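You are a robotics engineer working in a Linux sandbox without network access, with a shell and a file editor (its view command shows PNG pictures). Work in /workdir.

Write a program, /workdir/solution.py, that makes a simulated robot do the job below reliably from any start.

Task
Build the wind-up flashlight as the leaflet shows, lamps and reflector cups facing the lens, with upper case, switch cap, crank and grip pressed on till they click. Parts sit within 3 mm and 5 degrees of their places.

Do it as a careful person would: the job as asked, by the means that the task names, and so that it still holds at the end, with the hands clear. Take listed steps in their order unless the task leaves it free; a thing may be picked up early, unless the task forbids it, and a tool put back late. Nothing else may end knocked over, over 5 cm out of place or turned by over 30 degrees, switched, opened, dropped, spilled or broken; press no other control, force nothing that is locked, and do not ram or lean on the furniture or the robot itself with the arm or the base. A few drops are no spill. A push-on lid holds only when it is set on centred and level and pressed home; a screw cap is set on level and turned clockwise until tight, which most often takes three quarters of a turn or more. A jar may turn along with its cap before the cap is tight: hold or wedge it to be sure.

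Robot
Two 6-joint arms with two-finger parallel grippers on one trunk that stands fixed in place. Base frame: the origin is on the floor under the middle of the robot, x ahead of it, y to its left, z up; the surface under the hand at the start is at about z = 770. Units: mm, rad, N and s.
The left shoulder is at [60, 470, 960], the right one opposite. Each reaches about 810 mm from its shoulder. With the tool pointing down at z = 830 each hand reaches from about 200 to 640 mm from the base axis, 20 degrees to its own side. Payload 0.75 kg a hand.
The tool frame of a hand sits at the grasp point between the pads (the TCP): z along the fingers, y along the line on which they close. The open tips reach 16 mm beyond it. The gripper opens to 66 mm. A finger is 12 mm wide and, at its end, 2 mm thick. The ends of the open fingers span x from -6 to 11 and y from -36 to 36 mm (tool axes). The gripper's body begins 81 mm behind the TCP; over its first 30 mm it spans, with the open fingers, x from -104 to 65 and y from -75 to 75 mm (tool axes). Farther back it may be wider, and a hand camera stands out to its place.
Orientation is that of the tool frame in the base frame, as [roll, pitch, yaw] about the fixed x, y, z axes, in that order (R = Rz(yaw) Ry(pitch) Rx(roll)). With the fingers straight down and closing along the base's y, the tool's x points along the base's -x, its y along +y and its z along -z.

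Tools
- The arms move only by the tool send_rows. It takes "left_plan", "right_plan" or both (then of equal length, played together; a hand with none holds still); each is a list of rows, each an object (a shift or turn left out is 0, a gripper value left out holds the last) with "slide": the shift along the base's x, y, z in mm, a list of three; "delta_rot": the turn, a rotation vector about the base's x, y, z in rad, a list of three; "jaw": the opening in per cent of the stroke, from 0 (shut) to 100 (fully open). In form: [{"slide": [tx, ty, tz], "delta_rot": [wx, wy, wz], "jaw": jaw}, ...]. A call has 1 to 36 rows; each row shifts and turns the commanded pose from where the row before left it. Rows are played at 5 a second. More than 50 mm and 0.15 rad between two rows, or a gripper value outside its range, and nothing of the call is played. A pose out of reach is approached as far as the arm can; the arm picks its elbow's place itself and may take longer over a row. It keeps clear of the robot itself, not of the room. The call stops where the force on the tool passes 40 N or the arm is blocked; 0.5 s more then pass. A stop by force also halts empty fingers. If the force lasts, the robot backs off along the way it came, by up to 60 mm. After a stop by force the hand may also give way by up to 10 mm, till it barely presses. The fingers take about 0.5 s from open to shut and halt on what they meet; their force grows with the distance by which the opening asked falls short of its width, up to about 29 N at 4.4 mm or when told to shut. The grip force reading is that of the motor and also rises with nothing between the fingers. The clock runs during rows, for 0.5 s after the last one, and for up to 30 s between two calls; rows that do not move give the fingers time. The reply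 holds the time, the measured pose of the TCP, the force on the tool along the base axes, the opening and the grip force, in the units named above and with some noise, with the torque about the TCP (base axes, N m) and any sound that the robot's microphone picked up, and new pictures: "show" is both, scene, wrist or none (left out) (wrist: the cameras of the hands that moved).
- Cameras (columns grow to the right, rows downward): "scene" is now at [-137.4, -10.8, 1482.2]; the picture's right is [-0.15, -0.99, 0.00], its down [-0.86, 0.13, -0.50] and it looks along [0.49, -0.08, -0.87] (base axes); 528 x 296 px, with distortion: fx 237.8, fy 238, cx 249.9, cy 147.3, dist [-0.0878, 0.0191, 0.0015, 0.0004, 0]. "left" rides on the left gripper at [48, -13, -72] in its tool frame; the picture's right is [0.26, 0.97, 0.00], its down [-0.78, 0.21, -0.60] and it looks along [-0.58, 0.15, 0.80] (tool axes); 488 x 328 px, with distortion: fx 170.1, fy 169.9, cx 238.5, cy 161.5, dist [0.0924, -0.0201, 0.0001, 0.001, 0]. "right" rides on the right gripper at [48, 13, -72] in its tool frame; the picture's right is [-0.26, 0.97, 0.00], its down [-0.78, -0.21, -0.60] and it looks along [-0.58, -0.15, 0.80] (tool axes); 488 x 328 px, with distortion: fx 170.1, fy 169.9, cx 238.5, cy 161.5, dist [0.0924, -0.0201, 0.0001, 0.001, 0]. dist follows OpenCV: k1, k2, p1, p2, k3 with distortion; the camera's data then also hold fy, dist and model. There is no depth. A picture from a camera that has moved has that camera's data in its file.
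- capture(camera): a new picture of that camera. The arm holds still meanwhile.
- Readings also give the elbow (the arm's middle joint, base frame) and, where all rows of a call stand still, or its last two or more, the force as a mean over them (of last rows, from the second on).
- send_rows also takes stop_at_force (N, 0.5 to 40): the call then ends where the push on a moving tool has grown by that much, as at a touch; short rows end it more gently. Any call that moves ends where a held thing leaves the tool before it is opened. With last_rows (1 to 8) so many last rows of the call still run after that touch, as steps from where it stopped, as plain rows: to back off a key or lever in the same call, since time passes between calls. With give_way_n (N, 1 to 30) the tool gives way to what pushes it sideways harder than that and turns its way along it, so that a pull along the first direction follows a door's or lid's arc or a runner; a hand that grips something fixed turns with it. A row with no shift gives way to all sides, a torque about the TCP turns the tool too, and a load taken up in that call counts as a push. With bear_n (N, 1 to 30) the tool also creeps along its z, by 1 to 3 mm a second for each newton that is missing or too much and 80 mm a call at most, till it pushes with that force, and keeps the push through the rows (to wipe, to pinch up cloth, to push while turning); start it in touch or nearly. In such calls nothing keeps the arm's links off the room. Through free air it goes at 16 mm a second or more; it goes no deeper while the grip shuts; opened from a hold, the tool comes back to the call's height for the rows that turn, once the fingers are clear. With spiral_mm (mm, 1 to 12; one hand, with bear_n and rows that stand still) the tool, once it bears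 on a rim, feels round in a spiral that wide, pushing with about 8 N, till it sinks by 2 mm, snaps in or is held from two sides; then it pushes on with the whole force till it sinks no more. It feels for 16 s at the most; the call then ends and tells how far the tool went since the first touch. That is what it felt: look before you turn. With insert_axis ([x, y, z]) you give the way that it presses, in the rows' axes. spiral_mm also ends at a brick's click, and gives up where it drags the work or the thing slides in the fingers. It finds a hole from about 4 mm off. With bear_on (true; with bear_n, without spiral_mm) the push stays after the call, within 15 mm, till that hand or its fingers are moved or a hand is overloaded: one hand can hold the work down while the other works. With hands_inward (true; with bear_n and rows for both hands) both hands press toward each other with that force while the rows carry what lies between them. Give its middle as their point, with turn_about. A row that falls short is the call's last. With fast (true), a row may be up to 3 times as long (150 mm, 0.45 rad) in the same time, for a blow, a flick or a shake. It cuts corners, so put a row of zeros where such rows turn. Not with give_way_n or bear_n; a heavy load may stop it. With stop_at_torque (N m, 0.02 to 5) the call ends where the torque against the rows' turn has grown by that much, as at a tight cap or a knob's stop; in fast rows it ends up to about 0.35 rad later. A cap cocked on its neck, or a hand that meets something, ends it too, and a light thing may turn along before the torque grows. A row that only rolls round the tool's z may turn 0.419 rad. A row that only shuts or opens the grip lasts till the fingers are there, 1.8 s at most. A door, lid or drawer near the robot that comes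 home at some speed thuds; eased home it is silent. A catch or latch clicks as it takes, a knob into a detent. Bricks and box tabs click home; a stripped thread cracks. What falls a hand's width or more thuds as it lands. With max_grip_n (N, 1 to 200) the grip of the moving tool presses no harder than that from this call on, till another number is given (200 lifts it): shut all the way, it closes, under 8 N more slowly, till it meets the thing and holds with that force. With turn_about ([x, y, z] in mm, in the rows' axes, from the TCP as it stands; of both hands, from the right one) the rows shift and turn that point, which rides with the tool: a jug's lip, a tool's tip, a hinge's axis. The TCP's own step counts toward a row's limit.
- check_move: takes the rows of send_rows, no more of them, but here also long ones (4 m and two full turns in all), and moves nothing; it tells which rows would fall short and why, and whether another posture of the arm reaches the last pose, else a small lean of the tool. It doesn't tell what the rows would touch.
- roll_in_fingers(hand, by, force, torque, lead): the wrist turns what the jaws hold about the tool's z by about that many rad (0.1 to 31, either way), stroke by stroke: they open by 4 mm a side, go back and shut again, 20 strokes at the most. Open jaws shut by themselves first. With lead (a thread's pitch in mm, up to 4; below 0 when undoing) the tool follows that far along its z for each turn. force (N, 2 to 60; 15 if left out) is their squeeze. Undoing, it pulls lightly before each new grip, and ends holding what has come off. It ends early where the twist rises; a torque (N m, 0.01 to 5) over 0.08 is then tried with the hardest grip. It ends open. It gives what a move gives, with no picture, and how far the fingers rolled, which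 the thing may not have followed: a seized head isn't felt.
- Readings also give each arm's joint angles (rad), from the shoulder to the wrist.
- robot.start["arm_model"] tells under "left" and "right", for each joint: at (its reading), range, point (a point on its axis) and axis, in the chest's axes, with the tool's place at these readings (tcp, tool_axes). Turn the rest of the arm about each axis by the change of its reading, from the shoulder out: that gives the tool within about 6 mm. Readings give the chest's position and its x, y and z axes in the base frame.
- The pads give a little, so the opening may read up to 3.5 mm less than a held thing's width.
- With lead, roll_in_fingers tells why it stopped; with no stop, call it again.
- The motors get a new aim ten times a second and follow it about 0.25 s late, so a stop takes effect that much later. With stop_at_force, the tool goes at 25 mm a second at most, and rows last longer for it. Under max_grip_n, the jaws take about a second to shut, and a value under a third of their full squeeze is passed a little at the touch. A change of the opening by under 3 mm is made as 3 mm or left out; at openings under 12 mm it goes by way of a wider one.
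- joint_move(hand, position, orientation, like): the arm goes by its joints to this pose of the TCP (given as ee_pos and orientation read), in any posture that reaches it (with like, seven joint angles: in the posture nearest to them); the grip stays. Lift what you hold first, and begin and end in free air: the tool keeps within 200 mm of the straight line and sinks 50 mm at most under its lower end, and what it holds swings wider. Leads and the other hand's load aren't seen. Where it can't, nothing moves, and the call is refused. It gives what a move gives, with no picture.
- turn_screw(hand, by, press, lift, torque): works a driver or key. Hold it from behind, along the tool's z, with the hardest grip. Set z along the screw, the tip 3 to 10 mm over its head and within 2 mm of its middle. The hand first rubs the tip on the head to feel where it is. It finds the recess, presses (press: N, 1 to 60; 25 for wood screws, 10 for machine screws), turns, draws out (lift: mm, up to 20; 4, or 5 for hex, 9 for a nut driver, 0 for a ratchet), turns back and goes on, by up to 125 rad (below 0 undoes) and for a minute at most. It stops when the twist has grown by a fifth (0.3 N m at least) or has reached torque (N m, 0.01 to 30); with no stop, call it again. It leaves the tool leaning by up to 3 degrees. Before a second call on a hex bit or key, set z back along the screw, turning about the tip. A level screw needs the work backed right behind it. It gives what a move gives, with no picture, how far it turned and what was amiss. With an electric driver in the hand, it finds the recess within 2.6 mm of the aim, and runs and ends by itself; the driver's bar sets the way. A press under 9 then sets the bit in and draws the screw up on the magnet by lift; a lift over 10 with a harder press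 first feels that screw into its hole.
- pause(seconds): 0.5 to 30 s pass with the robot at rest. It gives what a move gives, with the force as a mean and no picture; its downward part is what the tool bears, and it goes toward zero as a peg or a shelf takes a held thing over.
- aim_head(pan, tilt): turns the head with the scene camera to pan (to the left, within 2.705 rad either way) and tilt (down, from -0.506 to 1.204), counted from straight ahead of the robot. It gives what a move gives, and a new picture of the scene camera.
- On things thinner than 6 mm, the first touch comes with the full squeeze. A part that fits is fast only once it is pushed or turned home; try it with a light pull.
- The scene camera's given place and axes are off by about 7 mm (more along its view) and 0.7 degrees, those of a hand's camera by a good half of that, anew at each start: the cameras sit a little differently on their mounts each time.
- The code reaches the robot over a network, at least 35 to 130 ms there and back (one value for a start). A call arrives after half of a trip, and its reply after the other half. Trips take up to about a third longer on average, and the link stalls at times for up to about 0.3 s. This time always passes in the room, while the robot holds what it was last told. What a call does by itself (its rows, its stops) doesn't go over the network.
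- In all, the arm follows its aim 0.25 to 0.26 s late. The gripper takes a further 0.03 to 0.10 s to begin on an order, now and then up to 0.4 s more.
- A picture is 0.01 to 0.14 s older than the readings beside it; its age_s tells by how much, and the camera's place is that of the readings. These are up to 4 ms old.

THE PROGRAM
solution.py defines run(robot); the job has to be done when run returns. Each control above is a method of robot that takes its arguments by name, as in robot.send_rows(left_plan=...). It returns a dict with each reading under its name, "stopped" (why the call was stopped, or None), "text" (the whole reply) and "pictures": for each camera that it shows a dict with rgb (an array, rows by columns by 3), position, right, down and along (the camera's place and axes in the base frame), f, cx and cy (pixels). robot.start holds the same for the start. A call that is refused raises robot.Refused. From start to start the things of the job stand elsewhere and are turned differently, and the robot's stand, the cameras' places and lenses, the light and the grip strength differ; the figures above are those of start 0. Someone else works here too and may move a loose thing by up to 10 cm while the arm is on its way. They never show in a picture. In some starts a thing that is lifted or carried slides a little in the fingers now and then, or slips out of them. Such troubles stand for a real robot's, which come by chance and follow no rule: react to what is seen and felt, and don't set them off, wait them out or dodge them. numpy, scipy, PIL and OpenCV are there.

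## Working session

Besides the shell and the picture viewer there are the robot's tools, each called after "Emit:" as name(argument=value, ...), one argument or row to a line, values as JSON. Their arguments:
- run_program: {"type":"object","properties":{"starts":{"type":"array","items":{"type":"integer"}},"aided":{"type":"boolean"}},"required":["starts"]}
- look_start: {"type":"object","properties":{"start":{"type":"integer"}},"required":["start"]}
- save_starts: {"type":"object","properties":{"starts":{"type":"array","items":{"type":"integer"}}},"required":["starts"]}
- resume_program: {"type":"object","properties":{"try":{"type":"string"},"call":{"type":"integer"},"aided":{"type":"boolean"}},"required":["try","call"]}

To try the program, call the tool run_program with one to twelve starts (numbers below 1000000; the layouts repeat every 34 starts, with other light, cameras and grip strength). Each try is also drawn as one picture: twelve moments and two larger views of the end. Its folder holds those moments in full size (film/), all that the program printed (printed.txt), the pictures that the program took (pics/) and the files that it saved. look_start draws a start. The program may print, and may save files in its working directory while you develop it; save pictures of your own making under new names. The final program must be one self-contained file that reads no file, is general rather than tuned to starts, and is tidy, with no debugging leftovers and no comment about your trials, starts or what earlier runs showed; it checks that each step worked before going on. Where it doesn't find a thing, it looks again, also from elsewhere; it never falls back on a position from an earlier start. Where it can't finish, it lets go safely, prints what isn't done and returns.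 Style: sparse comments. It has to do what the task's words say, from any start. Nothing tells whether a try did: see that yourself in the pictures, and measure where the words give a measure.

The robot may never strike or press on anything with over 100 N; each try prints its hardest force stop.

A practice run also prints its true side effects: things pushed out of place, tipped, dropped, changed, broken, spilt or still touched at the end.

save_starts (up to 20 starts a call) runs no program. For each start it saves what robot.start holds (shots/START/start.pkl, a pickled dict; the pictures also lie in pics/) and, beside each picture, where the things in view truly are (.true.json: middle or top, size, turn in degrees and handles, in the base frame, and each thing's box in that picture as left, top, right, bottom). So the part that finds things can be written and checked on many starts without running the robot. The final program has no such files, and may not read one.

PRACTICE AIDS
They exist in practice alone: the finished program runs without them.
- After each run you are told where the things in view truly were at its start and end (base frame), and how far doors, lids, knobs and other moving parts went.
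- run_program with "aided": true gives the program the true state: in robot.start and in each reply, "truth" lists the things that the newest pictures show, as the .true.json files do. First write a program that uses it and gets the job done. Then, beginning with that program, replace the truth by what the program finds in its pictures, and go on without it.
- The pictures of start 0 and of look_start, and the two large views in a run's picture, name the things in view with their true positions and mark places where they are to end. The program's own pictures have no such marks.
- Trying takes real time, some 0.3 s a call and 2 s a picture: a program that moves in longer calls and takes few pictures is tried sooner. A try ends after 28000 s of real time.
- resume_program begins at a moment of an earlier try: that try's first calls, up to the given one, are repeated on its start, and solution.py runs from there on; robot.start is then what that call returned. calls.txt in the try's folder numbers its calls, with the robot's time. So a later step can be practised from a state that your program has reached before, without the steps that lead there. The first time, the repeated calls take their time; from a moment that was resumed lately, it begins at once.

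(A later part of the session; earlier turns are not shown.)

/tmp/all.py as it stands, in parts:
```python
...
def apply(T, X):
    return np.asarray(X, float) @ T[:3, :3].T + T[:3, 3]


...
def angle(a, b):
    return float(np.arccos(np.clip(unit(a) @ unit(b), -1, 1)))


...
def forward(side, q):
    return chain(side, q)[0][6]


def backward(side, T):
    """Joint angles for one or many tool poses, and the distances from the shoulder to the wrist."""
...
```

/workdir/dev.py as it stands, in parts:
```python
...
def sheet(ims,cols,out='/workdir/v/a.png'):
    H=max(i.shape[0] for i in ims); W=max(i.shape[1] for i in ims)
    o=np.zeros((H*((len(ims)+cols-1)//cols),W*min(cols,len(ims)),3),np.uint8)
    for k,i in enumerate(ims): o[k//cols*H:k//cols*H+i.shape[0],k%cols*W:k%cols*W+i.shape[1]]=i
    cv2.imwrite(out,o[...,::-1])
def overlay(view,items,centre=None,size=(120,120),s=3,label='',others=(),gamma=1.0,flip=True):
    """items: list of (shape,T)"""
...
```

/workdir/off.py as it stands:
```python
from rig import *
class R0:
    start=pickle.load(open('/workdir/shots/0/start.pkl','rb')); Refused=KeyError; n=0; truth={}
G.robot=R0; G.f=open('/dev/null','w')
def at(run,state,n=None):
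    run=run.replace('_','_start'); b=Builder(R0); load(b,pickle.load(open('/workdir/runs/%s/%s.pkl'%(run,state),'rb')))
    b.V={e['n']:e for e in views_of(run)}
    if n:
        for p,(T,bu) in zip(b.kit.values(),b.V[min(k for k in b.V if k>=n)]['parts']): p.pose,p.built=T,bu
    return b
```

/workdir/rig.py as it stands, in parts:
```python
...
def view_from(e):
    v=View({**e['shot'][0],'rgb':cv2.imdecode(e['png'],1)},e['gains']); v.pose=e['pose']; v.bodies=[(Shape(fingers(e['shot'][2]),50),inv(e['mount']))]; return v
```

```bash
cd /workdir; for r in 34 46 58 64 66; do echo == $r; grep -n "DONE" runs/035_start$r/log.txt | cut -c1-170; grep -A200 "SAVED s13" runs/035_start$r/log.txt | grep -v "^ *[0-9]* *\. " | grep -v place_view | tail -12 | cut -c1-200; done
```

```text
== 34
233:  87 ==== DONE dynamo@-51.8,-0.0,15.7 t0 TRUE -52.0,0.0,16.0 t0 y98.0 mis 0.4,0.0,0.3
331: 128 ==== DONE first cell@33.9,15.5,13.5 t0 TRUE 35.0,16.0,14.0 t0 y-74.0 mis 0.4,-0.6,0.1
430: 175 ==== DONE second cell@34.2,-15.2,13.4 t1 TRUE 35.0,-15.0,14.0 t0 y167.0 mis 0.2,-0.6,0.7
542: 230 ==== DONE small gear@-31.7,0.1,27.2 t0 TRUE -31.0,1.0,26.0 t0 y-70.0 mis 0.2,0.8,0.5
645: 279 ==== DONE middle gear@-7.3,0.6,29.3 t1 TRUE -7.0,1.0,29.0 t0 y9.0 mis 0.3,0.3,0.9
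744: 325 ==== DONE drive gear@18.4,0.2,39.5 t1 TRUE 18.0,0.0,39.0 t0 y-123.0 mis 0.1,0.4,0.9
852: 380 ==== DONE lamp board@50.9,-0.5,19.7 t1 TRUE 51.0,-1.0,19.0 t0 y-91.0 mis 0.6,0.6,0.9
1033: 469 ==== DONE reflector@61.3,0.8,19.5 t0 TRUE 62.0,1.0,19.0 t0 y-89.0 mis 0.5,0.5,0.9
1150: 530 ==== DONE lens@71.5,0.4,19.1 t1 TRUE 72.0,-2.0,19.0 t0 y-90.0 mis 0.8,-0.1,0.4
1433: 663 ==== DONE upper case@0.3,-0.4,33.6 t0 TRUE 1.0,0.0,33.0 t0 y-90.0 mis 0.0,0.5,0.0
1541: 716 ==== DONE switch cap@52.8,-1.1,44.7 t0 TRUE 53.0,-1.0,45.0 t0 y124.0 mis 0.4,0.6,0.0
1727: 815 ==== DONE crank@43.7,-1.0,53.3 t1 TRUE 44.0,-1.0,54.0 t2 y90.0 mis 0.5,-0.7,1.3
1837: 873 ==== DONE grip@71.4,1.3,64.8 t1 TRUE 72.0,1.0,64.0 t2 y149.0 mis 1.2,0.1,0.0
 873 SAVED s13 873
 873 > rest_crank
 873  > close_views 43.7,0.5,53.4
 880    ~ refit_host upper case sup 0.25/0.18 n886 d 0.2,0.1,0.3,0.0,-0.0,-0.1 at 0.3,0.0,33.0 t0.1 
 880    ~ rest_crank crank sup 0.34/0.24 n58 d 0.1,0.2,0.0,0.2,-0.1,0.7 at 44.8,0.8,53.4 t0.6  TRUE 44.0,0.0,54.0 t2 y91.0
 880 PRINT The flashlight is built.
 880 > withdraw
== 46
232:  94 ==== DONE dynamo@-52.1,-0.4,15.4 t0 TRUE -52.0,0.0,16.0 t0 y156.0 mis 0.4,-0.1,0.4
327: 138 ==== DONE first cell@34.2,15.2,13.5 t0 TRUE 34.0,15.0,14.0 t0 y-113.0 mis 0.1,-0.7,0.2
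513: 237 ==== DONE second cell@34.1,-15.7,13.4 t1 TRUE 35.0,-16.0,14.0 t0 y-53.0 mis 0.2,-0.7,0.7
612: 286 ==== DONE small gear@-32.0,-0.4,26.1 t0 TRUE -32.0,-1.0,26.0 t0 y43.0 mis 0.2,-0.0,0.3
783: 370 ==== DONE middle gear@-8.5,-0.4,28.9 t0 TRUE -9.0,0.0,29.0 t0 y135.0 mis 0.3,0.0,0.2
906: 433 ==== DONE drive gear@18.0,-0.4,38.9 t0 TRUE 18.0,-1.0,39.0 t0 y-116.0 mis 0.2,-0.3,0.1
1011: 485 ==== DONE lamp board@50.3,-0.8,19.4 t0 TRUE 50.0,-1.0,19.0 t0 y-90.0 mis 0.3,0.2,0.3
1195: 573 ==== DONE reflector@60.1,1.3,20.3 t1 TRUE 60.0,1.0,19.0 t0 y-90.0 mis 1.0,1.2,0.6
1299: 623 ==== DONE lens@70.8,0.7,19.2 t0 TRUE 71.0,1.0,19.0 t0 y90.0 mis 0.2,0.4,0.7
1473: 691 ==== DONE upper case@0.8,-0.8,33.6 t0 TRUE 1.0,-1.0,33.0 t0 y-90.0 mis 0.4,0.6,1.2
1581: 743 ==== DONE switch cap@51.8,-0.4,44.5 t0 TRUE 52.0,-1.0,45.0 t0 y139.0 mis 0.3,0.4,3.3
1764: 839 ==== DONE crank@42.4,-0.0,53.5 t1 TRUE 43.0,0.0,54.0 t2 y91.0 mis 1.0,-0.2,1.2
1871: 891 ==== DONE grip@70.4,0.2,63.6 t1 TRUE 70.0,1.0,64.0 t2 y-95.0 mis 0.6,0.3,21.1
 891 SAVED s13 891
 891 > rest_crank
 891  > close_views 41.9,0.6,51.9
 898    ~ refit_host upper case sup 0.22/0.18 n876 d 0.2,0.1,0.2,-0.0,-0.1,-0.0 at -0.9,0.7,32.9 t0.1 
 898    ~ rest_crank crank sup 0.00/0.24 n3 d -0.0,0.1,0.0,0.0,-0.0,0.2 at 41.7,0.6,50.5 t1.4  TRUE 42.0,1.0,54.0 t2 y91.0
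 898 PRINT The flashlight is built.
 898 > withdraw
== 58
234:  90 ==== DONE dynamo@-52.5,-0.1,15.9 t0 TRUE -53.0,0.0,16.0 t0 y-111.0 mis 0.4,0.2,0.3
331: 135 ==== DONE first cell@33.8,15.2,13.5 t0 TRUE 33.0,15.0,14.0 t0 y-41.0 mis 0.2,-0.6,0.2
428: 182 ==== DONE second cell@33.9,-15.2,13.7 t0 TRUE 34.0,-16.0,14.0 t0 y-71.0 mis 0.3,-0.4,0.2
533: 233 ==== DONE small gear@-31.6,0.3,26.9 t0 TRUE -31.0,0.0,26.0 t0 y-104.0 mis 0.4,0.6,0.2
627: 276 ==== DONE middle gear@-8.1,0.4,29.2 t0 TRUE -8.0,0.0,29.0 t0 y-68.0 mis 0.4,0.1,0.3
745: 332 ==== DONE drive gear@17.6,-0.4,39.2 t1 TRUE 17.0,-1.0,39.0 t0 y163.0 mis 0.1,-0.0,0.7
853: 386 ==== DONE lamp board@50.1,-0.5,20.0 t0 TRUE 50.0,0.0,19.0 t0 y-90.0 mis 0.2,0.7,0.2
960: 442 ==== DONE reflector@60.3,-1.3,20.2 t0 TRUE 60.0,-1.0,19.0 t0 y-90.0 mis 0.9,1.1,0.4
1060: 488 ==== DONE lens@70.1,1.5,19.7 t0 TRUE 70.0,2.0,19.0 t0 y-90.0 mis 1.2,0.6,0.3
1241: 565 ==== DONE upper case@-0.6,-0.1,33.7 t0 TRUE -1.0,0.0,33.0 t0 y-90.0 mis 0.2,0.6,0.6
1350: 620 ==== DONE switch cap@51.8,-0.5,44.6 t0 TRUE 52.0,0.0,45.0 t0 y-117.0 mis 0.7,0.4,0.0
1620: 767 ==== DONE crank@42.6,-0.5,53.4 t1 TRUE 43.0,-1.0,54.0 t2 y90.0 mis 0.8,-1.2,1.4
1731: 821 ==== DONE grip@69.8,3.0,64.5 t2 TRUE 70.0,3.0,64.0 t3 y162.0 mis 1.2,-0.4,0.0
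 821 SAVED s13 821
 821 > rest_crank
 821  > close_views 41.5,0.9,53.7
 828    ~ refit_host upper case sup 0.30/0.18 n914 d -0.3,0.2,0.3,-0.0,-0.0,0.3 at -1.3,-0.4,33.0 t0.0 
 828    ~ rest_crank crank sup 0.51/0.24 n79 d 0.7,-0.4,-0.1,-0.1,0.2,-1.0 at 41.4,0.7,53.8 t1.1  TRUE 42.0,2.0,54.0 t3 y93.0
 828 PRINT The flashlight is built.
 828 > withdraw
== 64
226:  87 ==== DONE dynamo@-51.8,0.2,15.7 t0 TRUE -51.0,0.0,16.0 t0 y45.0 mis 0.3,0.2,0.3
325: 133 ==== DONE first cell@33.6,15.0,13.6 t1 TRUE 34.0,14.0,14.0 t0 y-170.0 mis 0.3,-0.7,0.6
427: 184 ==== DONE second cell@33.7,-16.0,13.6 t1 TRUE 33.0,-16.0,14.0 t0 y-148.0 mis 0.6,-0.4,0.5
520: 225 ==== DONE small gear@-31.9,0.2,26.8 t1 TRUE -31.0,0.0,26.0 t0 y58.0 mis 0.0,0.6,0.8
617: 268 ==== DONE middle gear@-8.3,-0.3,29.0 t0 TRUE -8.0,-1.0,29.0 t0 y134.0 mis 0.3,0.1,0.3
718: 314 ==== DONE drive gear@18.1,0.1,39.2 t1 TRUE 18.0,1.0,39.0 t0 y96.0 mis 0.4,0.1,0.6
829: 372 ==== DONE lamp board@50.6,0.0,19.8 t0 TRUE 50.0,0.0,19.0 t0 y-90.0 mis 0.1,0.7,0.4
953: 441 ==== DONE reflector@60.2,0.2,20.2 t1 TRUE 60.0,0.0,19.0 t0 y-90.0 mis 0.5,1.1,0.7
1060: 494 ==== DONE lens@70.6,0.7,19.2 t1 TRUE 70.0,1.0,19.0 t0 y90.0 mis 0.4,0.1,1.1
1241: 571 ==== DONE upper case@-0.7,-0.6,34.0 t0 TRUE -1.0,-1.0,33.0 t0 y-90.0 mis 0.4,1.1,0.8
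1350: 627 ==== DONE switch cap@52.0,-1.1,44.6 t0 TRUE 52.0,-1.0,45.0 t0 y179.0 mis 0.5,0.5,0.0
1621: 776 ==== DONE crank@43.7,-0.7,53.1 t1 TRUE 44.0,-1.0,54.0 t2 y90.0 mis 1.0,-0.6,1.2
1731: 830 ==== DONE grip@71.5,0.5,63.2 t2 TRUE 71.0,4.0,64.0 t3 y146.0 mis 3.1,-1.5,0.0
 830 SAVED s13 830
 830 > rest_crank
 830  > close_views 41.8,1.4,53.5
 837    ~ refit_host upper case sup 0.29/0.18 n966 d 0.1,0.0,0.3,0.1,-0.2,0.3 at -0.5,0.4,33.1 t0.2 
 837    ~ rest_crank crank sup 0.45/0.24 n52 d 0.2,0.4,-0.7,-0.0,0.2,-0.4 at 41.2,1.6,53.2 t1.3  TRUE 43.0,3.0,54.0 t3 y93.0
 837 PRINT The flashlight is built.
 837 > withdraw
== 66
229:  92 ==== DONE dynamo@-52.5,-0.1,15.6 t1 TRUE -52.0,0.0,16.0 t0 y-29.0 mis 0.5,-0.3,0.6
379: 175 ==== DONE first cell@33.6,14.6,13.5 t2 TRUE 33.0,14.0,14.0 t0 y-30.0 mis 0.2,-0.6,1.6
484: 227 ==== DONE second cell@34.3,-15.7,13.3 t1 TRUE 34.0,-16.0,14.0 t0 y12.0 mis 0.4,-0.8,0.5
596: 288 ==== DONE small gear@-31.8,0.1,26.9 t0 TRUE -31.0,0.0,26.0 t0 y-174.0 mis 0.2,0.7,0.2
703: 346 ==== DONE middle gear@-7.4,0.2,29.1 t0 TRUE -7.0,0.0,29.0 t0 y169.0 mis 0.7,0.2,0.6
809: 401 ==== DONE drive gear@18.4,-0.2,39.2 t1 TRUE 18.0,0.0,39.0 t0 y83.0 mis 0.2,-0.0,0.9
913: 451 ==== DONE lamp board@49.6,0.5,19.6 t1 TRUE 49.0,2.0,19.0 t0 y-90.0 mis 0.6,0.4,0.7
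1093: 542 ==== DONE reflector@61.3,0.1,19.5 t0 TRUE 61.0,0.0,19.0 t0 y-89.0 mis 0.6,0.4,0.8
1199: 595 ==== DONE lens@72.5,-0.0,16.9 t2 TRUE 71.0,-1.0,19.0 t0 y90.0 mis 0.8,-2.1,1.5
1521: 755 ==== DONE upper case@-0.1,0.3,33.6 t0 TRUE 0.0,1.0,33.0 t0 y-90.0 mis 0.3,2.5,1.3
1696: 839 ==== DONE switch cap@51.2,0.4,44.2 t0 TRUE 51.0,1.0,45.0 t0 y136.0 mis 0.4,-0.0,0.0
1958: 975 ==== DONE crank@42.5,1.1,53.4 t1 TRUE 42.0,2.0,54.0 t2 y90.0 mis 1.0,1.2,1.0
2083:1032 ==== DONE grip@70.2,1.0,64.8 t1 TRUE 70.0,1.0,64.0 t2 y113.0 mis 3.4,-0.9,0.0
1032 SAVED s13 1032
1032 > rest_crank
1032  > close_views 40.1,1.6,54.7
1039    ~ refit_host upper case sup 0.25/0.18 n837 d 0.0,-0.1,0.2,0.0,-0.2,0.1 at -1.2,0.6,33.0 t0.2 
1039    ~ rest_crank crank sup 0.21/0.24 n14 d 0.1,0.6,-0.2,-0.1,0.2,1.1 at 37.8,2.3,56.2 t2.0  TRUE 42.0,1.0,54.0 t2 y90.0
1039 PRINT The flashlight is built.
1039 > withdraw
```

View /workdir/runs/035_start34/film.png

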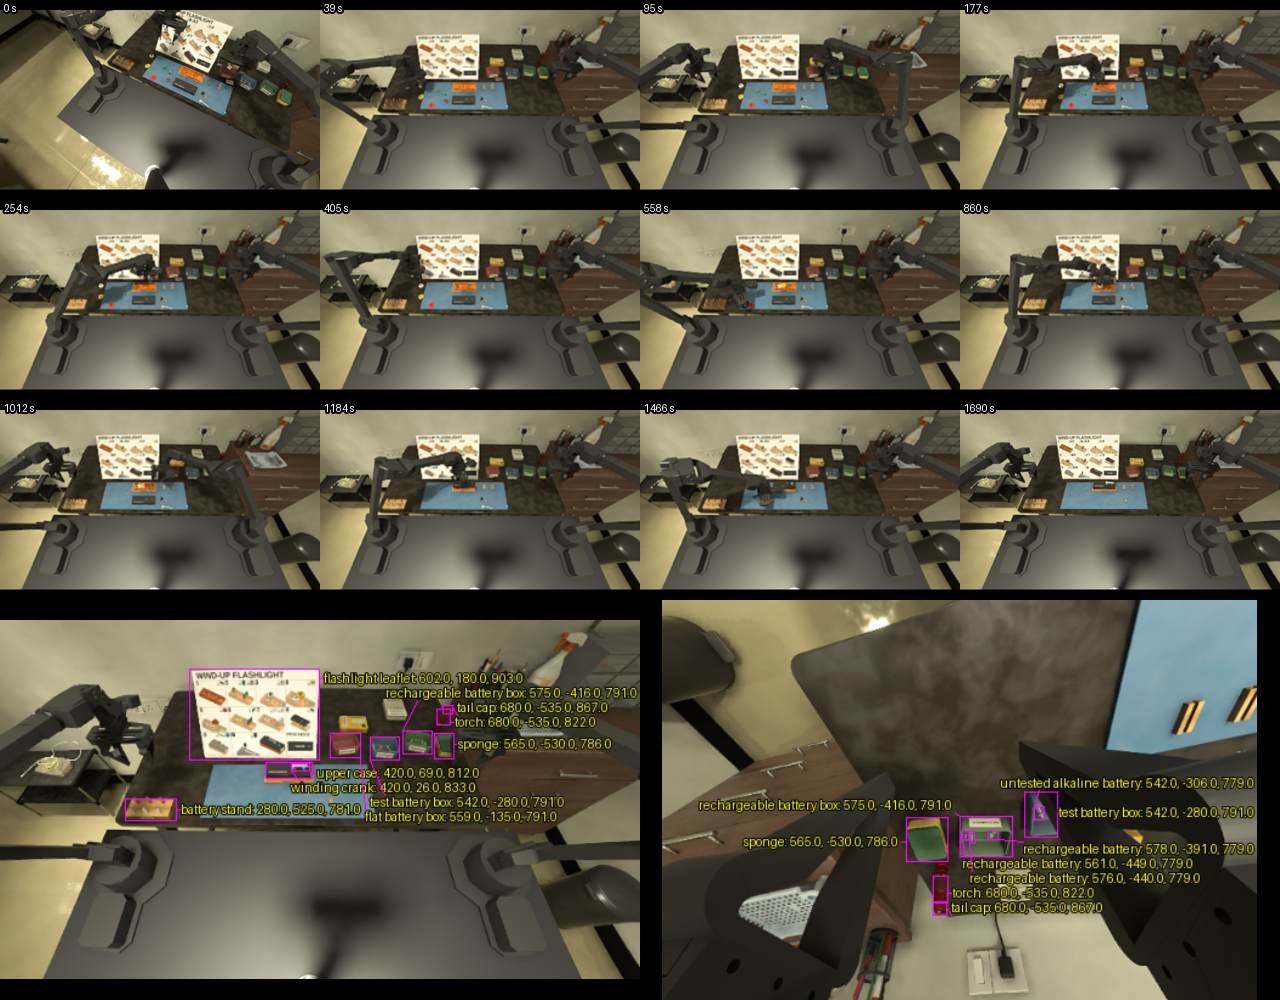

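```bash
cd /workdir; grep -n "====\|PRINT" runs/035_start63/log.txt | cut -c1-150 | tail -8
```

```text
641: 299 ==== BUILD drive gear robot time 594 real 594 cpu 62 MB 342
739: 348 ==== DONE drive gear@18.1,0.1,39.4 t1 TRUE 18.0,-1.0,39.0 t0 y-80.0 mis 0.3,0.3,0.9
741: 348 ==== BUILD lamp board robot time 686 real 669 cpu 67 MB 342
838: 397 ==== DONE lamp board@50.7,-0.5,19.1 t0 TRUE 51.0,-1.0,19.0 t0 y-90.0 mis 0.3,0.1,0.3
840: 397 ==== BUILD reflector robot time 783 real 763 cpu 73 MB 342
942: 450 ==== DONE reflector@61.1,-0.7,19.1 t0 TRUE 61.0,-1.0,19.0 t0 y-90.0 mis 0.2,0.1,0.4
944: 450 ==== BUILD lens robot time 889 real 876 cpu 82 MB 342
1522: 743 PRINT Stopped: the lens was not found. Not mounted: lens, upper case, switch cap, crank, grip
```

```bash
cd /workdir; python lv.py 035_63 450 560 2 | cut -c1-260
```

```text
450 l shot 54.3,40.4,88.2|9,-7,-2 w65.8
450 ~ place_view score 0.43 -0.0,-0.3,-0.2,0.0,0.0,-0.0
450 ~ refit_host lower case sup 0.30/0.15 n830 at 0.1,-0.2,16.7 t0.1
450 ~ track reflector sup 0.25/0.32 n417 at 61.1,-0.7,19.1 t0.4  TRUE 61.0,-1.0,19.0 t0
450 ~ track reflector sup 0.26/0.32 n419 at 61.2,-0.8,19.3 t0.7  TRUE 61.0,-1.0,19.0 t0
450 < track True reflector@61.1,-0.7,19.1 t0 TRUE 61.0,-1.0,19.0 t0 mis 0.2,0.1,0.4
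450 ==== DONE reflector@61.1,-0.7,19.1 t0 TRUE 61.0,-1.0,19.0 t0 mis 0.2,0.1,0.4
450 SAVED s8 450
450 ==== BUILD lens robot time 889 real 876 cpu 82 MB 342
450 > seek lens@195.0,0.0,15.5 t0
451 l travel -376.2,-277.4,204.8|4,0,-0 w65.8
452 r travel 199.9,-6.1,62.1|-9,-6,-0 w66.0
453 r shot 199.6,-5.8,62.2|-8,-6,-0 w66.0
453 ~ place_view score 0.44 0.9,-0.1,-0.5,-0.0,-0.1,-0.0
454 r travel 212.3,35.6,41.0|1,1,2 w66.0
455 r shot 212.4,35.6,40.5|2,1,2 w66.0
455 ~ place_view score 0.42 0.2,-0.4,-0.6,0.0,-0.1,0.1
457 r travel 174.5,-16.9,50.0|-1,0,0 w66.0
458 r shot 174.5,-17.0,49.8|-0,-2,0 w66.0
458 ~ place_view score 0.43 -0.9,-0.8,-0.0,-0.1,0.0,0.1
458 ~ locate lens sup 0.55/0.33 n300 at 195.0,-0.1,16.3 t0
458 ~ inspect lens sup 0.56/0.33 n298 at 195.0,-0.1,16.4 t0.2  TRUE 195.0,0.0,15.0 t0
458 < inspect True lens@195.0,-0.1,16.4 t0 TRUE 195.0,0.0,15.0 t0
458 > move lens@195.0,-0.1,16.4 t0 -
458 > grasp right lens@195.0,-0.1,16.4 t0 T(0.0,22.3,38.0 l38) 3.00
460 r travel 195.1,-13.1,59.5|7,6,-2 w10.0
461 r shot 195.1,-13.2,59.5|6,6,-3 w10.0
461 ~ place_view score 0.49 -0.4,-0.1,0.4,-0.0,0.1,-0.1
461 ~ grasp lens sup 0.62/0.33 n68 at 195.3,-0.1,16.4 t0.3  TRUE 195.0,0.0,15.0 t0
462 r line 196.2,-14.7,39.3|0,-1,2 w10.0
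463 r shot 196.1,-14.7,39.1|-1,-1,2 w10.0
463 ~ place_view score 0.46 -0.3,-0.2,0.3,-0.0,0.0,-0.0
463 ~ grasp lens sup 0.47/0.33 n85 at 195.4,-0.1,16.3 t0.4  TRUE 195.0,0.0,15.0 t0
464 r settle 194.2,-10.5,35.9|-6,-6,2 193.8,-10.3,38.0|-4,-3,-0 195.1,-10.4,36.6|2,2,0 196.1,-13.4,32.4|3,4,0 w10.0
468 r lower 195.9,-13.0,28.9|-4,-3,3 195.6,-12.6,25.2|-3,-3,3 w10.0
469 < lower -1.26 F3
470 r settle 195.6,-12.1,25.2|1,2,2 195.4,-11.8,27.3|-4,-4,1 w10.0
472 r grip 194.7,-11.2,28.2|-5,-6,1 w1.8
473 r rise 194.8,-11.1,30.3|-2,-3,-1 194.1,-9.9,35.8|-1,-2,-3 194.6,-10.4,38.8|7,6,-3 w1.8
475 > insert right T(71.3,-0.7,12.6 l0)
475 > engage right T(71.3,-0.7,12.6 l0)
476 r travel 74.8,-16.2,65.2|-4,-5,1 w1.8
477 r shot 74.8,-16.2,65.1|-5,-6,0 w1.8
477 ~ place_view score 0.44 -0.5,0.4,0.6,0.0,0.1,-0.0
477 ~ in_hand lens sup 0.65/0.33 n89 at 75.2,-5.2,54.0 t1.2  TRUE 75.0,-5.0,53.0 t1
477 ~ in_hand lens sup 0.68/0.33 n89 at 75.2,-4.7,53.0 t1.8  TRUE 75.0,-5.0,53.0 t1
477 ~ refit_host lower case sup 0.23/0.15 n329 at 0.0,-0.1,16.6 t0.0
478 r line 74.9,-10.2,53.2|3,3,1 w1.8
479 r shot 74.9,-10.2,52.9|3,4,2 w1.8
479 ~ place_view score 0.48 -0.1,0.1,0.1,-0.0,0.0,0.0
479 ~ in_hand lens sup 0.43/0.33 n89 at 75.1,1.5,42.0 t0.4  TRUE 75.0,2.0,41.0 t1
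479 ~ in_hand lens sup 0.45/0.33 n89 at 75.1,1.6,41.7 t0.6  TRUE 75.0,2.0,41.0 t1
479 ~ refit_host lower case sup 0.30/0.15 n298 at -0.0,-0.0,16.6 t0.0
480 r settle 71.7,-12.3,51.9|-7,-10,1 72.5,-11.4,51.9|2,4,1 73.7,-11.8,47.7|5,8,2 70.9,-11.7,47.6|-8,-11,2 70.5,-11.9,48.4|-8,-10,0 70.0,-12.3,49.6|-8,-9,2 71.5,-13.9,45.1|6,9,-1 68.4,-11.2,53.9|2,1,0 72.0,-11.4,47.9|7,8,-0 w1.8
489 r lower 71.5,-10.6,47.2|6,11,2 71.4,-10.7,47.0|7,9,3 71.4,-10.7,47.1|4,4,2 71.2,-10.8,46.7|7,9,4 71.9,-12.0,46.8|9,10,4 71.6,-12.2,46.5|7,9,5 70.7,-14.0,43.4|4,6,6 70.2,-14.6,41.5|4,6,6 70.1,-16.8,36.1|4,7,6 w1.8
497 < lower 6.28 F6
498 r ease 70.3,-16.7,36.0|5,6,5 70.5,-16.9,35.7|5,8,4 w1.8
500 r grip 71.7,-15.8,38.2|-3,-3,-0 w5.6
501 r rise 71.7,-18.5,35.0|-4,-6,1 68.7,-16.6,47.8|-8,-10,1 73.1,-19.1,35.7|7,10,-2 72.1,-14.0,58.5|-4,-5,-2 w5.6
504 > seek lens@71.2,-0.4,19.0 t0
505 r travel 90.3,-16.3,47.2|-2,-2,2 w65.8
506 r shot 90.3,-16.3,47.0|-2,-2,2 w65.8
506 ~ place_view score 0.45 -1.3,0.4,-0.0,-0.0,0.1,-0.1
507 r travel 91.1,14.0,58.6|-1,-1,2 w65.8
508 r shot 91.1,14.0,58.4|-2,-0,2 w65.8
508 ~ place_view score 0.41 0.1,-0.2,-0.3,0.0,-0.0,0.2
510 r travel 58.7,-21.8,54.8|1,1,3 w65.8
511 r shot 58.7,-21.8,54.5|1,0,2 w65.8
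511 ~ place_view score 0.43 0.3,0.1,-0.3,-0.1,-0.0,-0.1
511 ~ refit_host lower case sup 0.31/0.15 n905 at -0.3,0.1,16.7 t0.1
511 ~ track lens sup 0.09/0.33 n310 at 70.3,-0.4,21.5 t1.6  TRUE 71.0,-1.0,27.0 t20
511 ~ track lens sup 0.17/0.33 n297 at 69.5,-2.5,23.0 t8.3  TRUE 71.0,-1.0,27.0 t20
511 ~ track lens sup 0.21/0.33 n315 at 70.1,-1.3,26.9 t15.5  TRUE 71.0,-1.0,27.0 t20
511 < track False lens@71.2,-0.4,19.0 t0 TRUE 71.0,-1.0,27.0 t20 mis 0.6,-0.1,0.3
512 r travel 96.1,-12.4,56.9|1,0,2 w65.8
513 r shot 96.3,-12.4,56.5|1,1,2 w65.8
513 ~ place_view score 0.51 0.3,0.0,-0.3,-0.1,-0.0,-0.0
514 r travel 70.4,26.4,62.8|-6,-4,2 w65.8
515 r shot 70.3,26.6,62.6|-7,-5,2 w65.8
515 ~ place_view score 0.38 0.1,-0.5,-0.2,-0.1,-0.0,0.1
516 r travel 58.2,-21.3,52.3|0,-0,2 w65.8
517 r shot 58.2,-21.2,52.1|0,1,2 w65.8
517 ~ place_view score 0.42 -0.1,0.1,0.0,-0.0,0.0,-0.0
517 ~ locate lens sup 0.12/0.33 n274 at 78.5,3.3,24.1 t90
517 ~ inspect lens sup 0.08/0.33 n290 at 69.1,-0.3,19.2 t0.8  TRUE 71.0,-1.0,27.0 t20
517 < inspect False lens@71.2,-0.4,19.0 t0 TRUE 71.0,-1.0,27.0 t20 mis 0.6,-0.1,0.3
517 ~ locate lens sup 0.31/0.33 n53 at 6.4,-122.4,1.6 t90
517 ~ locate lens sup 0.10/0.33 n309 at 2.0,48.3,18.1 t2
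517 ~ locate lens sup 0.18/0.33 n167 at -154.4,95.5,6.6 t0
517 ~ locate lens sup 0.12/0.33 n97 at 209.8,49.9,16.2 t1
517 ~ find lens sup 0.31/0.33 n53 at 6.4,-122.4,1.6 t90
518 r travel 24.2,-131.6,43.4|1,2,2 w65.8
519 r shot 24.3,-131.8,42.8|1,1,2 w65.8
519 ~ place_view score 0.59 -0.4,-0.0,0.7,0.0,0.1,0.0
520 r travel 15.2,-106.4,36.6|2,2,2 w65.8
521 r shot 15.3,-106.5,36.3|1,1,2 w65.8
521 ~ place_view score 0.66 -0.2,-0.0,0.0,0.0,0.0,0.0
522 r travel -29.7,-175.9,46.0|1,2,3 w65.8
523 r shot -29.7,-176.4,45.0|1,1,2 w65.8
523 ~ place_view score 0.63 -0.2,0.1,0.5,0.0,0.1,-0.0
523 ~ locate lens sup 0.20/0.33 n74 at 1.3,-121.5,1.5 t90
523 < inspect False lens@None TRUE 71.0,-1.0,27.0 t20
523 > survey
524 r travel 486.3,-287.4,204.8|4,1,1 w65.8
525 l travel -80.9,-63.4,86.5|-6,4,2 w65.8
526 l shot -80.4,-62.8,86.4|-6,3,1 w65.8
528 l travel -42.1,-14.3,95.0|-2,2,0 w65.8
529 l shot -42.1,-14.3,94.9|-1,1,-0 w65.8
530 l travel -55.5,-22.5,96.7|-9,6,-0 w65.8
531 l shot -55.3,-22.4,96.7|-8,5,-1 w65.8
532 l travel -145.2,-122.0,84.3|-0,-0,2 w65.8
533 l shot -145.3,-122.2,83.7|-0,1,2 w65.8
534 l travel -175.0,-92.3,101.8|-6,2,-0 w65.8
535 l shot -175.0,-92.2,102.2|2,-1,2 w65.8
536 l travel -329.8,-76.3,105.0|7,-2,-1 w65.8
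537 l shot -329.9,-76.4,105.0|7,-1,-1 w65.8
538 l travel -296.4,-47.1,81.4|2,0,2 w65.8
539 l shot -296.3,-47.3,81.2|1,-1,2 w65.8
540 l travel -245.3,38.8,102.2|-8,1,-2 w65.8
541 l shot -244.8,39.0,102.5|-8,1,-0 w65.8
542 l travel -217.7,29.0,71.2|1,0,2 w65.8
543 l shot -217.7,28.9,70.8|2,-0,2 w65.8
543 ~ place_view score 0.58 -1.1,0.4,-0.5,-0.1,0.1,0.0
543 ~ place_view score 0.44 -0.3,-0.1,0.0,0.0,0.0,-0.1
543 ~ place_view score 0.58 -0.5,0.1,-0.3,-0.0,0.1,0.1
543 ~ place_view score 0.58 -0.0,0.4,0.1,0.0,-0.0,0.0
543 ~ place_view score 0.65 0.7,-0.6,-0.0,-0.0,-0.0,-0.1
543 ~ place_view score 0.54 -0.1,-0.3,-0.3,-0.0,0.0,0.0
543 ~ place_view score 0.51 0.5,-0.0,0.5,-0.0,-0.1,0.0
543 ~ place_view score 0.60 0.4,0.2,0.2,0.0,-0.0,0.1
543 ~ place_view score 0.56 0.6,0.1,0.2,0.0,-0.1,0.0
544 l travel -376.9,-278.5,208.7|4,-0,-0 w65.8
545 r travel 14.3,-83.5,96.8|-1,-1,1 w65.8
546 r shot 14.3,-83.5,96.7|-1,-2,1 w65.8
547 r travel 98.2,27.8,91.1|1,1,2 w65.8
548 r shot 98.2,27.7,90.8|0,1,1 w65.8
549 r travel 87.8,-62.7,92.1|0,-1,2 w65.8
550 r shot 87.9,-62.8,91.8|-0,-1,1 w65.8
551 r travel 74.0,-151.0,105.0|4,7,-1 w65.8
552 r shot 74.0,-151.0,105.2|4,6,-1 w65.8
553 r travel 189.4,-194.8,68.5|0,1,3 w65.8
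554 r shot 189.6,-194.9,68.2|0,1,2 w65.8
555 r travel 355.3,-130.7,106.8|6,3,-1 w65.8
556 r shot 355.2,-130.9,107.0|7,2,-1 w65.8
557 r travel 272.0,-40.3,81.5|0,1,3 w65.8
558 r shot 272.1,-40.4,81.3|1,1,3 w65.8
559 r travel 214.5,-1.6,88.1|1,0,2 w65.8
560 r shot 214.4,-1.7,87.8|1,0,1 w65.8
```

```bash
cd /workdir; sed -n '480,504p' runs/035_start63/calls.txt | cut -c1-330; python - <<'E'
from off import *
b=at('035_63','s8',479)
a=b.arms[1]
for n in (461,463,477,479):
    q=b.V[n]['shot'][1]; print(n,q.round(3),backward(1,forward(1,q))[1], angle(forward(1,q)[:3,2],-EZ)/DEG)
print(a.slack.band.mean(1),a.calibration.error.round(3))
E
```

```text
480 955.6 s send_rows
481 956.5 s send_rows
482 957.5 s send_rows
483 958.5 s send_rows
484 959.2 s send_rows
485 960.0 s send_rows
486 961.0 s send_rows
487 962.1 s send_rows
488 963.1 s send_rows
489 964.1 s send_rows
490 965.1 s send_rows
491 965.8 s send_rows
492 966.6 s send_rows
493 967.4 s send_rows
494 968.3 s send_rows
495 969.3 s send_rows
496 970.2 s send_rows
497 971.2 s send_rows
498 972.0 s send_rows
499 972.7 s send_rows
500 975.2 s send_rows
501 976.2 s send_rows
502 977.1 s send_rows
503 978.1 s send_rows
504 979.1 s send_rows
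461 [ 0.77  0.7   1.37 -0.73  0.7  -1.93] 504.0587100643397 38.03485942819389
463 [ 0.77  0.73  1.39 -0.78  0.67 -1.87] 501.8541448462526 38.161362713135475
477 [ 0.92  1.1   0.57 -0.59  1.13 -2.08] 595.1578920711742 37.700447250461
479 [ 0.91  1.1   0.61 -0.6   1.07 -2.05] 593.1954979651645 38.368905388405295
[0.   0.02 0.01 0.   0.   0.  ] [  0.01  -0.     0.01   0.02  -0.01   0.02   0.    -0.     0.    -0.     0.    -0.     3.28  -0.03  -0.47  -0.    -0.     0.    17.47 -19.61  -0.04]
```

```bash
cd /workdir; for r in 43 55 49 41; do echo == $r; grep "====\|PRINT" runs/035_start$r/log.txt | grep -v BUILD | cut -c1-130 | sed 's/DONE //; s/ y-\?[0-9.]*//' | tail -12; done
```

```text
== 43
  89 ==== dynamo@-52.5,-0.2,15.7 t0 TRUE -52.0,0.0,16.0 t0 mis 0.5,0.0,0.1
 134 ==== first cell@33.7,14.9,13.7 t1 TRUE 33.0,14.0,14.0 t0 mis 0.3,-0.6,0.6
 184 ==== second cell@33.5,-16.0,13.9 t1 TRUE 33.0,-16.0,14.0 t0 mis 0.8,-0.0,0.4
 235 ==== small gear@-32.2,-0.1,27.1 t0 TRUE -32.0,0.0,26.0 t0 mis 0.2,0.8,0.4
 288 ==== middle gear@-8.9,-0.8,29.5 t0 TRUE -9.0,-1.0,29.0 t0 mis 0.6,0.4,0.3
 338 ==== drive gear@17.8,0.3,39.6 t0 TRUE 18.0,0.0,39.0 t0 mis 0.7,0.5,0.3
 397 ==== lamp board@50.3,-0.5,19.7 t0 TRUE 50.0,-1.0,19.0 t0 mis 0.3,0.6,0.5
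 743 PRINT Stopped: the reflector was not found. Not mounted: reflector, lens, upper case, switch cap, crank, grip
== 55
  96 ==== dynamo@-51.8,0.3,15.7 t0 TRUE -52.0,0.0,16.0 t0 mis 0.3,0.2,0.4
 184 ==== first cell@34.0,14.5,13.6 t0 TRUE 35.0,15.0,14.0 t0 mis 0.6,-0.4,0.3
 268 ==== second cell@33.8,-15.8,13.5 t1 TRUE 34.0,-16.0,14.0 t0 mis 0.5,-0.5,0.6
 323 ==== small gear@-31.8,0.1,26.8 t0 TRUE -31.0,0.0,26.0 t0 mis 0.3,0.6,0.3
 376 ==== middle gear@-8.8,0.0,29.3 t1 TRUE -9.0,1.0,29.0 t0 mis 0.4,0.5,1.1
 423 ==== drive gear@17.8,0.6,39.0 t1 TRUE 19.0,1.0,39.0 t0 mis 0.2,-0.1,1.2
 482 PRINT lamp board: the place cannot be seen
 724 PRINT Stopped: the lamp board was not found. Not mounted: lamp board, reflector, lens, upper case, switch cap, crank, grip
== 49
 599 ==== lens@71.6,-0.7,19.7 t1 TRUE 72.0,-1.0,19.0 t0 mis 0.2,0.8,0.9
 707 ==== upper case@1.3,0.6,33.6 t0 TRUE 1.0,1.0,33.0 t0 mis 0.7,2.6,2.3
 766 ==== switch cap@51.5,-1.0,44.5 t1 TRUE 51.0,-1.0,45.0 t0 mis 1.0,0.2,0.0
1048 ==== crank@42.8,-3.8,53.5 t2 TRUE 43.0,-4.0,54.0 t5 mis 3.0,-0.8,3.8
1071 PRINT grip: the hand does not get there
1093 PRINT grip: the hand does not get there
1115 PRINT grip: the hand does not get there
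1159 PRINT grip: the fingers are blocked
1181 PRINT grip: the hand does not get there
1203 PRINT grip: the hand does not get there
1225 PRINT grip: the hand does not get there
1490 PRINT Stopped: the grip was not found. Not mounted: grip
== 41
 260 PRINT second cell: the fingers are blocked
 266 PRINT second cell: the second cell cannot be grasped
 272 PRINT second cell: the second cell cannot be grasped
 288 PRINT second cell: the fingers are blocked
 294 PRINT second cell: the second cell cannot be grasped
 300 PRINT second cell: the second cell cannot be grasped
 306 PRINT second cell: the second cell cannot be grasped
 312 PRINT second cell: the second cell cannot be grasped
 335 PRINT second cell: the fingers are blocked
 356 PRINT second cell: the fingers are blocked
 376 PRINT second cell: the fingers are blocked
 376 PRINT Stopped: the second cell does not go into its place. Not mounted: second cell, small gear, middle gear, drive gear, lam
```

```bash
cd /workdir; python lv.py 035_43 405 480 1 | cut -c1-200
```

```text
436 > take_stock .
436 ~ locate reflector sup 0.25/0.32 n705 at 239.0,-48.4,15.8 t1
436 ~ locate reflector sup 0.17/0.32 n585 at 323.5,93.4,6.5 t0
436 ~ locate reflector sup 0.24/0.32 n513 at -34.3,53.9,26.9 t101
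436 ~ locate reflector sup 0.13/0.32 n311 at -326.4,-158.7,-2.9 t90
436 < take_stock -
443 ~ locate reflector sup 0.41/0.32 n818 at 241.0,-56.2,15.9 t0
443 ~ right_way_round reflector sup 0.41/0.32 n818 at 241.0,-56.2,15.9 t0 margin 7.85
443 < inspect True reflector@241.0,-56.2,15.9 t0 TRUE 241.0,-56.0,15.0 t0
443 > grasp right reflector@241.0,-56.2,15.9 t0 T(8.3,0.0,35.0 l38) .
445 ~ grasp reflector sup 0.39/0.32 n267 at 241.1,-56.1,15.8 t0.3  TRUE 241.0,-56.0,15.0 t0
447 ~ grasp reflector sup 0.38/0.32 n301 at 240.8,-56.1,15.8 t0.6  TRUE 241.0,-56.0,15.0 t0
451 r lower 243.2,-55.8,31.4 z 31.4|1 28.4|2 25.4|1 23.0|2 > 243.2,-55.5 w54.0
458 r grip 242.0,-55.0,23.9 z 23.9|3 > 242.0,-55.0 w46.8
461 > engage right T(60.4,-0.3,3.6 l0)
464 ~ in_hand reflector sup 0.13/0.32 n304 at 64.0,-1.3,59.0 t3.1  TRUE 65.0,-1.0,58.0 t1
464 ~ in_hand reflector sup 0.23/0.32 n260 at 63.8,-1.2,59.6 t6.7  TRUE 65.0,-1.0,58.0 t1
466 ~ in_hand reflector sup 0.32/0.32 n123 at 61.8,0.6,45.9 t0.7  TRUE 63.0,0.0,45.0 t5
466 ~ in_hand reflector sup 0.34/0.32 n123 at 61.6,0.6,45.6 t1.0  TRUE 63.0,0.0,45.0 t5
475 r lower 59.0,-0.4,44.2 z 44.2|1 41.6|5 41.6|6 > 59.7,-0.5 w46.8
478 r feel_round 57.7,0.5,28.9 z 28.9|1 > 57.7,0.5 w46.8 the right tool went since the first touch: [0.9, 2.0, -13.0] | stopped in row 2 (right hand): it sank and bears again, or is held from two side
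479 r lower 58.0,0.2,28.9 z 28.9|-0 29.0|0 > 58.0,0.3 w46.8
```

```bash
cd /workdir; python lv.py 035_55 430 490 1 | cut -c1-200
```

```text
431 ~ grasp lamp board sup 0.20/0.15 n94 at 135.3,0.2,14.8 t0.2  TRUE 135.0,0.0,15.0 t0
433 ~ grasp lamp board sup 0.24/0.15 n87 at 135.3,0.2,14.8 t0.1  TRUE 135.0,0.0,15.0 t0
437 r lower 134.0,1.8,31.2 z 31.2|1 27.8|0 26.0|2 25.3|2 22.0|1 20.3|2 > 135.4,0.1 w9.4
443 r grip 135.3,0.1,20.2 z 20.2|3 > 135.3,0.1 w1.9
446 > engage right T(50.2,0.5,3.5 l0)
448 ~ in_hand lamp board sup 0.23/0.15 n62 at 50.1,-3.8,56.0 t0.3  TRUE 50.0,-4.0,57.0 t1
448 ~ in_hand lamp board sup 0.26/0.15 n67 at 50.2,-4.0,55.9 t1.5  TRUE 50.0,-4.0,57.0 t1
450 ~ in_hand lamp board sup 0.18/0.15 n64 at 51.2,2.9,44.0 t0.3  TRUE 51.0,2.0,45.0 t0
450 ~ in_hand lamp board sup 0.19/0.15 n65 at 51.3,2.7,44.0 t1.0  TRUE 51.0,2.0,45.0 t0
457 r lower 50.6,-1.2,40.7 z 40.7|1 40.2|9 > 50.4,-1.0 w1.9
459 r feel_round 42.6,2.1,29.2 z 29.2|4 > 42.6,2.1 w1.9 the right tool went since the first touch: [2.6, 7.5, -10.8] | stopped in row 2 (right hand): it sank and bears again, or is held from two sides
460 r lower 42.6,2.1,29.2 z 29.2|2 29.2|3 29.0|10 > 42.1,2.2 w1.9
463 r ease 42.1,2.2,29.1 z 29.1|7 29.2|4 > 42.1,2.2 w1.9
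465 r grip 43.8,1.1,29.4 z 29.4|-0 > 43.8,1.1 w5.8
475 ~ track lamp board sup 0.04/0.15 n423 at 50.2,-0.8,19.2 t0.6  TRUE 45.0,1.0,24.0 t13
475 ~ track lamp board sup 0.06/0.15 n445 at 49.3,0.7,23.0 t3.1  TRUE 45.0,1.0,24.0 t13
475 ~ track lamp board sup 0.11/0.15 n401 at 43.0,-0.4,26.9 t15.9  TRUE 45.0,1.0,24.0 t13
475 < track False lamp board@50.4,-0.8,19.0 t0 TRUE 45.0,1.0,24.0 t13 mis 1.2,-0.2,0.1
482 ~ locate lamp board sup 0.16/0.15 n4 at 52.7,9.3,1.6 t90
482 ~ inspect lamp board sup 0.05/0.15 n431 at 47.0,-0.0,19.8 t1.7  TRUE 45.0,1.0,24.0 t13
482 ~ right_way_round lamp board sup 0.00/0.15 n0 at 52.7,9.3,1.6 t90 margin 1.00
482 ! close_views Trouble('the place cannot be seen')
482 ! inspect Trouble('the place cannot be seen')
482 ! seek Trouble('the place cannot be seen')
482 PRINT lamp board: the place cannot be seen
489 ~ track lamp board sup 0.04/0.15 n424 at 50.1,-0.8,19.4 t0.9  TRUE 45.0,1.0,24.0 t13
489 ~ track lamp board sup 0.06/0.15 n445 at 49.3,0.3,23.1 t3.6  TRUE 45.0,1.0,24.0 t13
489 ~ track lamp board sup 0.09/0.15 n247 at 39.0,-3.6,22.3 t33.9  TRUE 45.0,1.0,24.0 t13
489 < track False lamp board@50.4,-0.8,19.0 t0 TRUE 45.0,1.0,24.0 t13 mis 1.4,-0.2,0.1
```

```bash
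cd /workdir; python lv.py 035_43 466 492 2 | cut -c1-250 | grep -v "travel\|shot"; python lv.py 035_55 450 460 2 | cut -c1-250 | grep -v "travel\|shot"
```

```text
466 ~ place_view score 0.31 0.1,-0.0,-0.2,0.1,-0.0,0.0
466 ~ place_view score 0.31 0.3,-0.0,-0.2,0.1,-0.0,0.1
466 ~ in_hand reflector sup 0.32/0.32 n123 at 61.8,0.6,45.9 t0.7  TRUE 63.0,0.0,45.0 t5
466 ~ in_hand reflector sup 0.34/0.32 n123 at 61.6,0.6,45.6 t1.0  TRUE 63.0,0.0,45.0 t5
466 ~ refit_host lower case sup 0.18/0.15 n340 at -0.3,-0.6,16.6 t0.0
467 r settle 60.5,1.4,49.1|1,2,3 62.6,-0.9,44.0|5,5,-0 61.1,-0.8,42.0|4,2,1 60.4,-1.0,44.0|-6,-6,-0 60.3,-1.0,44.0|-4,-4,-1 59.3,-1.3,44.2|2,0,1 60.5,-1.2,43.6|-2,-3,-0 59.5,-0.5,45.5|-6,-7,1 w46.8
475 r lower 59.0,-0.4,44.2|-5,-4,1 59.9,-0.7,41.6|5,3,5 59.7,-0.5,41.6|6,5,6 w46.8
477 < lower 15.20 F6
478 r feel_round 57.7,0.5,28.9|-4,-4,1 w46.8 the right tool went since the first touch: [0.9, 2.0, -13.0] | stopped in row 2 (right hand): it sank and bears again, or is held from two sides; the 
479 r lower 58.0,0.2,28.9|-3,-2,-0 58.0,0.3,29.0|-4,-5,0 57.5,1.0,29.0|0,-1,3 57.6,1.0,29.0|-7,-9,4 57.4,1.2,28.9|-8,-10,5 57.5,1.8,28.7|-13,-15,10 w46.8
484 < lower 2.31 F10
485 r ease 57.3,1.9,28.7|-4,-6,9 57.3,1.9,28.7|-5,-7,7 57.4,1.8,28.8|-4,-5,5 57.4,1.8,28.9|-2,-3,3 w46.8
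489 r grip 57.9,2.2,27.3|4,4,-1 w50.8
490 r rise 58.2,2.1,27.7|-6,-6,1 56.1,3.8,40.2|-6,-6,0 59.5,0.7,31.4|8,7,-2 w50.8
450 ~ place_view score 0.29 -0.0,-0.0,-0.1,-0.0,0.0,-0.0
450 ~ place_view score 0.29 -0.0,0.0,-0.1,-0.0,0.0,-0.0
450 ~ in_hand lamp board sup 0.18/0.15 n64 at 51.2,2.9,44.0 t0.3  TRUE 51.0,2.0,45.0 t0
450 ~ in_hand lamp board sup 0.19/0.15 n65 at 51.3,2.7,44.0 t1.0  TRUE 51.0,2.0,45.0 t0
450 ~ refit_host lower case sup 0.10/0.15 n515 at -0.0,-0.8,16.5 t0.1
451 r settle 50.2,-1.6,43.4|3,2,1 50.0,-1.4,43.2|-1,-0,0 50.6,-0.7,43.0|1,0,2 50.6,-0.8,42.7|0,-0,1 49.7,-1.4,42.8|-1,-1,1 50.5,-0.7,42.7|-1,-0,-0 w1.9
457 r lower 50.6,-1.2,40.7|1,2,1 50.4,-1.0,40.2|2,3,9 w1.9
458 < lower 15.68 F9
459 r feel_round 42.6,2.1,29.2|1,1,4 w1.9 the right tool went since the first touch: [2.6, 7.5, -10.8] | stopped in row 2 (right hand): it sank and bears again, or is held from two sides; the 
460 r lower 42.6,2.1,29.2|3,1,2 w1.9
```

```bash
cd /workdir; python - <<'E'
from off import *
def show(run,st,ns,names,out,w=110):
    ims=[]
    for n in ns:
        b=at(run,st,n); e=b.V[n]; v=view_from(e)
        for nm in names:
            p=b.kit[nm]; T=p.pose if p.pose is not None else p.seat
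            for sh in ([],[(p.kind.shape,T)]):
                ims.append(overlay(v,sh,v.see(apply(T,p.kind.middle)),(w,w),300/w,str(n),gamma=.8))
    return ims
b=at('035_43','s7',480); print([n for n in b.V if 480<n<495])
ims=show('035_43','s7',[n for n in b.V if 480<n<495][:3],['reflector'],'')
b=at('035_55','s6',470); ns=[n for n in b.V if 466<n<476]
ims+=show('035_55','s6',ns[:3],['lamp board'],'')
sheet(ims,4,'v/a.png')
E
```

```text
[]
```

```bash
cd /workdir; cat >> off.py <<'E'
def shows(run,st,lo,hi,name,w=110,both=True,px=300):
    ims=[]; b=at(run,st)
    for n in [n for n in b.V if lo<=n<=hi]:
        e=b.V[n]; v=view_from(e); p=b.kit[name]; T=e['parts'][list(b.kit).index(name)][0]
        if e['held']: T=e['pose']@inv(e['mount'])@e['held'][1]
        if T is None: T=p.seat
        for sh in ([],[(p.kind.shape,T)])[:1+both]:
            ims.append(overlay(v,sh,v.see(apply(T,p.kind.middle)),(w,w),px/w,str(n),gamma=.8))
    return ims
E
python - <<'E'
from off import *
ims=shows('035_43','s7',491,501,'reflector')[:6]+shows('035_55','s6',466,476,'lamp board')[:6]
sheet(ims,4,'v/a.png')
E
python lv.py 035_43 492 508 1 | cut -c1-200
```

```text
499 ~ track reflector sup 0.11/0.32 n772 at 60.3,0.5,20.3 t0.6  TRUE 60.0,2.0,19.0 t0
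499 ~ track reflector sup 0.13/0.32 n771 at 60.5,1.3,20.6 t1.4  TRUE 60.0,2.0,19.0 t0
499 ~ track reflector sup 0.13/0.32 n456 at 80.8,11.6,10.5 t42.2  TRUE 60.0,2.0,19.0 t0
499 < track False reflector@60.5,-0.5,19.0 t0 TRUE 60.0,2.0,19.0 t0 mis 0.8,-0.1,0.2
505 ~ locate reflector sup 0.12/0.32 n402 at 56.8,2.6,15.6 t0
505 ~ inspect reflector sup 0.10/0.32 n770 at 59.8,2.4,19.9 t1.6  TRUE 60.0,2.0,19.0 t0
505 < inspect False reflector@60.5,-0.5,19.0 t0 TRUE 60.0,2.0,19.0 t0 mis 0.8,-0.1,0.2
505 ~ locate reflector sup 0.18/0.32 n508 at 46.4,-84.3,15.7 t0
505 ~ locate reflector sup 0.47/0.32 n58 at 205.2,0.4,9.7 t76
505 ~ locate reflector sup 0.45/0.32 n127 at -58.7,-147.5,9.1 t117
505 ~ locate reflector sup 0.25/0.32 n141 at 226.3,-94.0,15.6 t0
```

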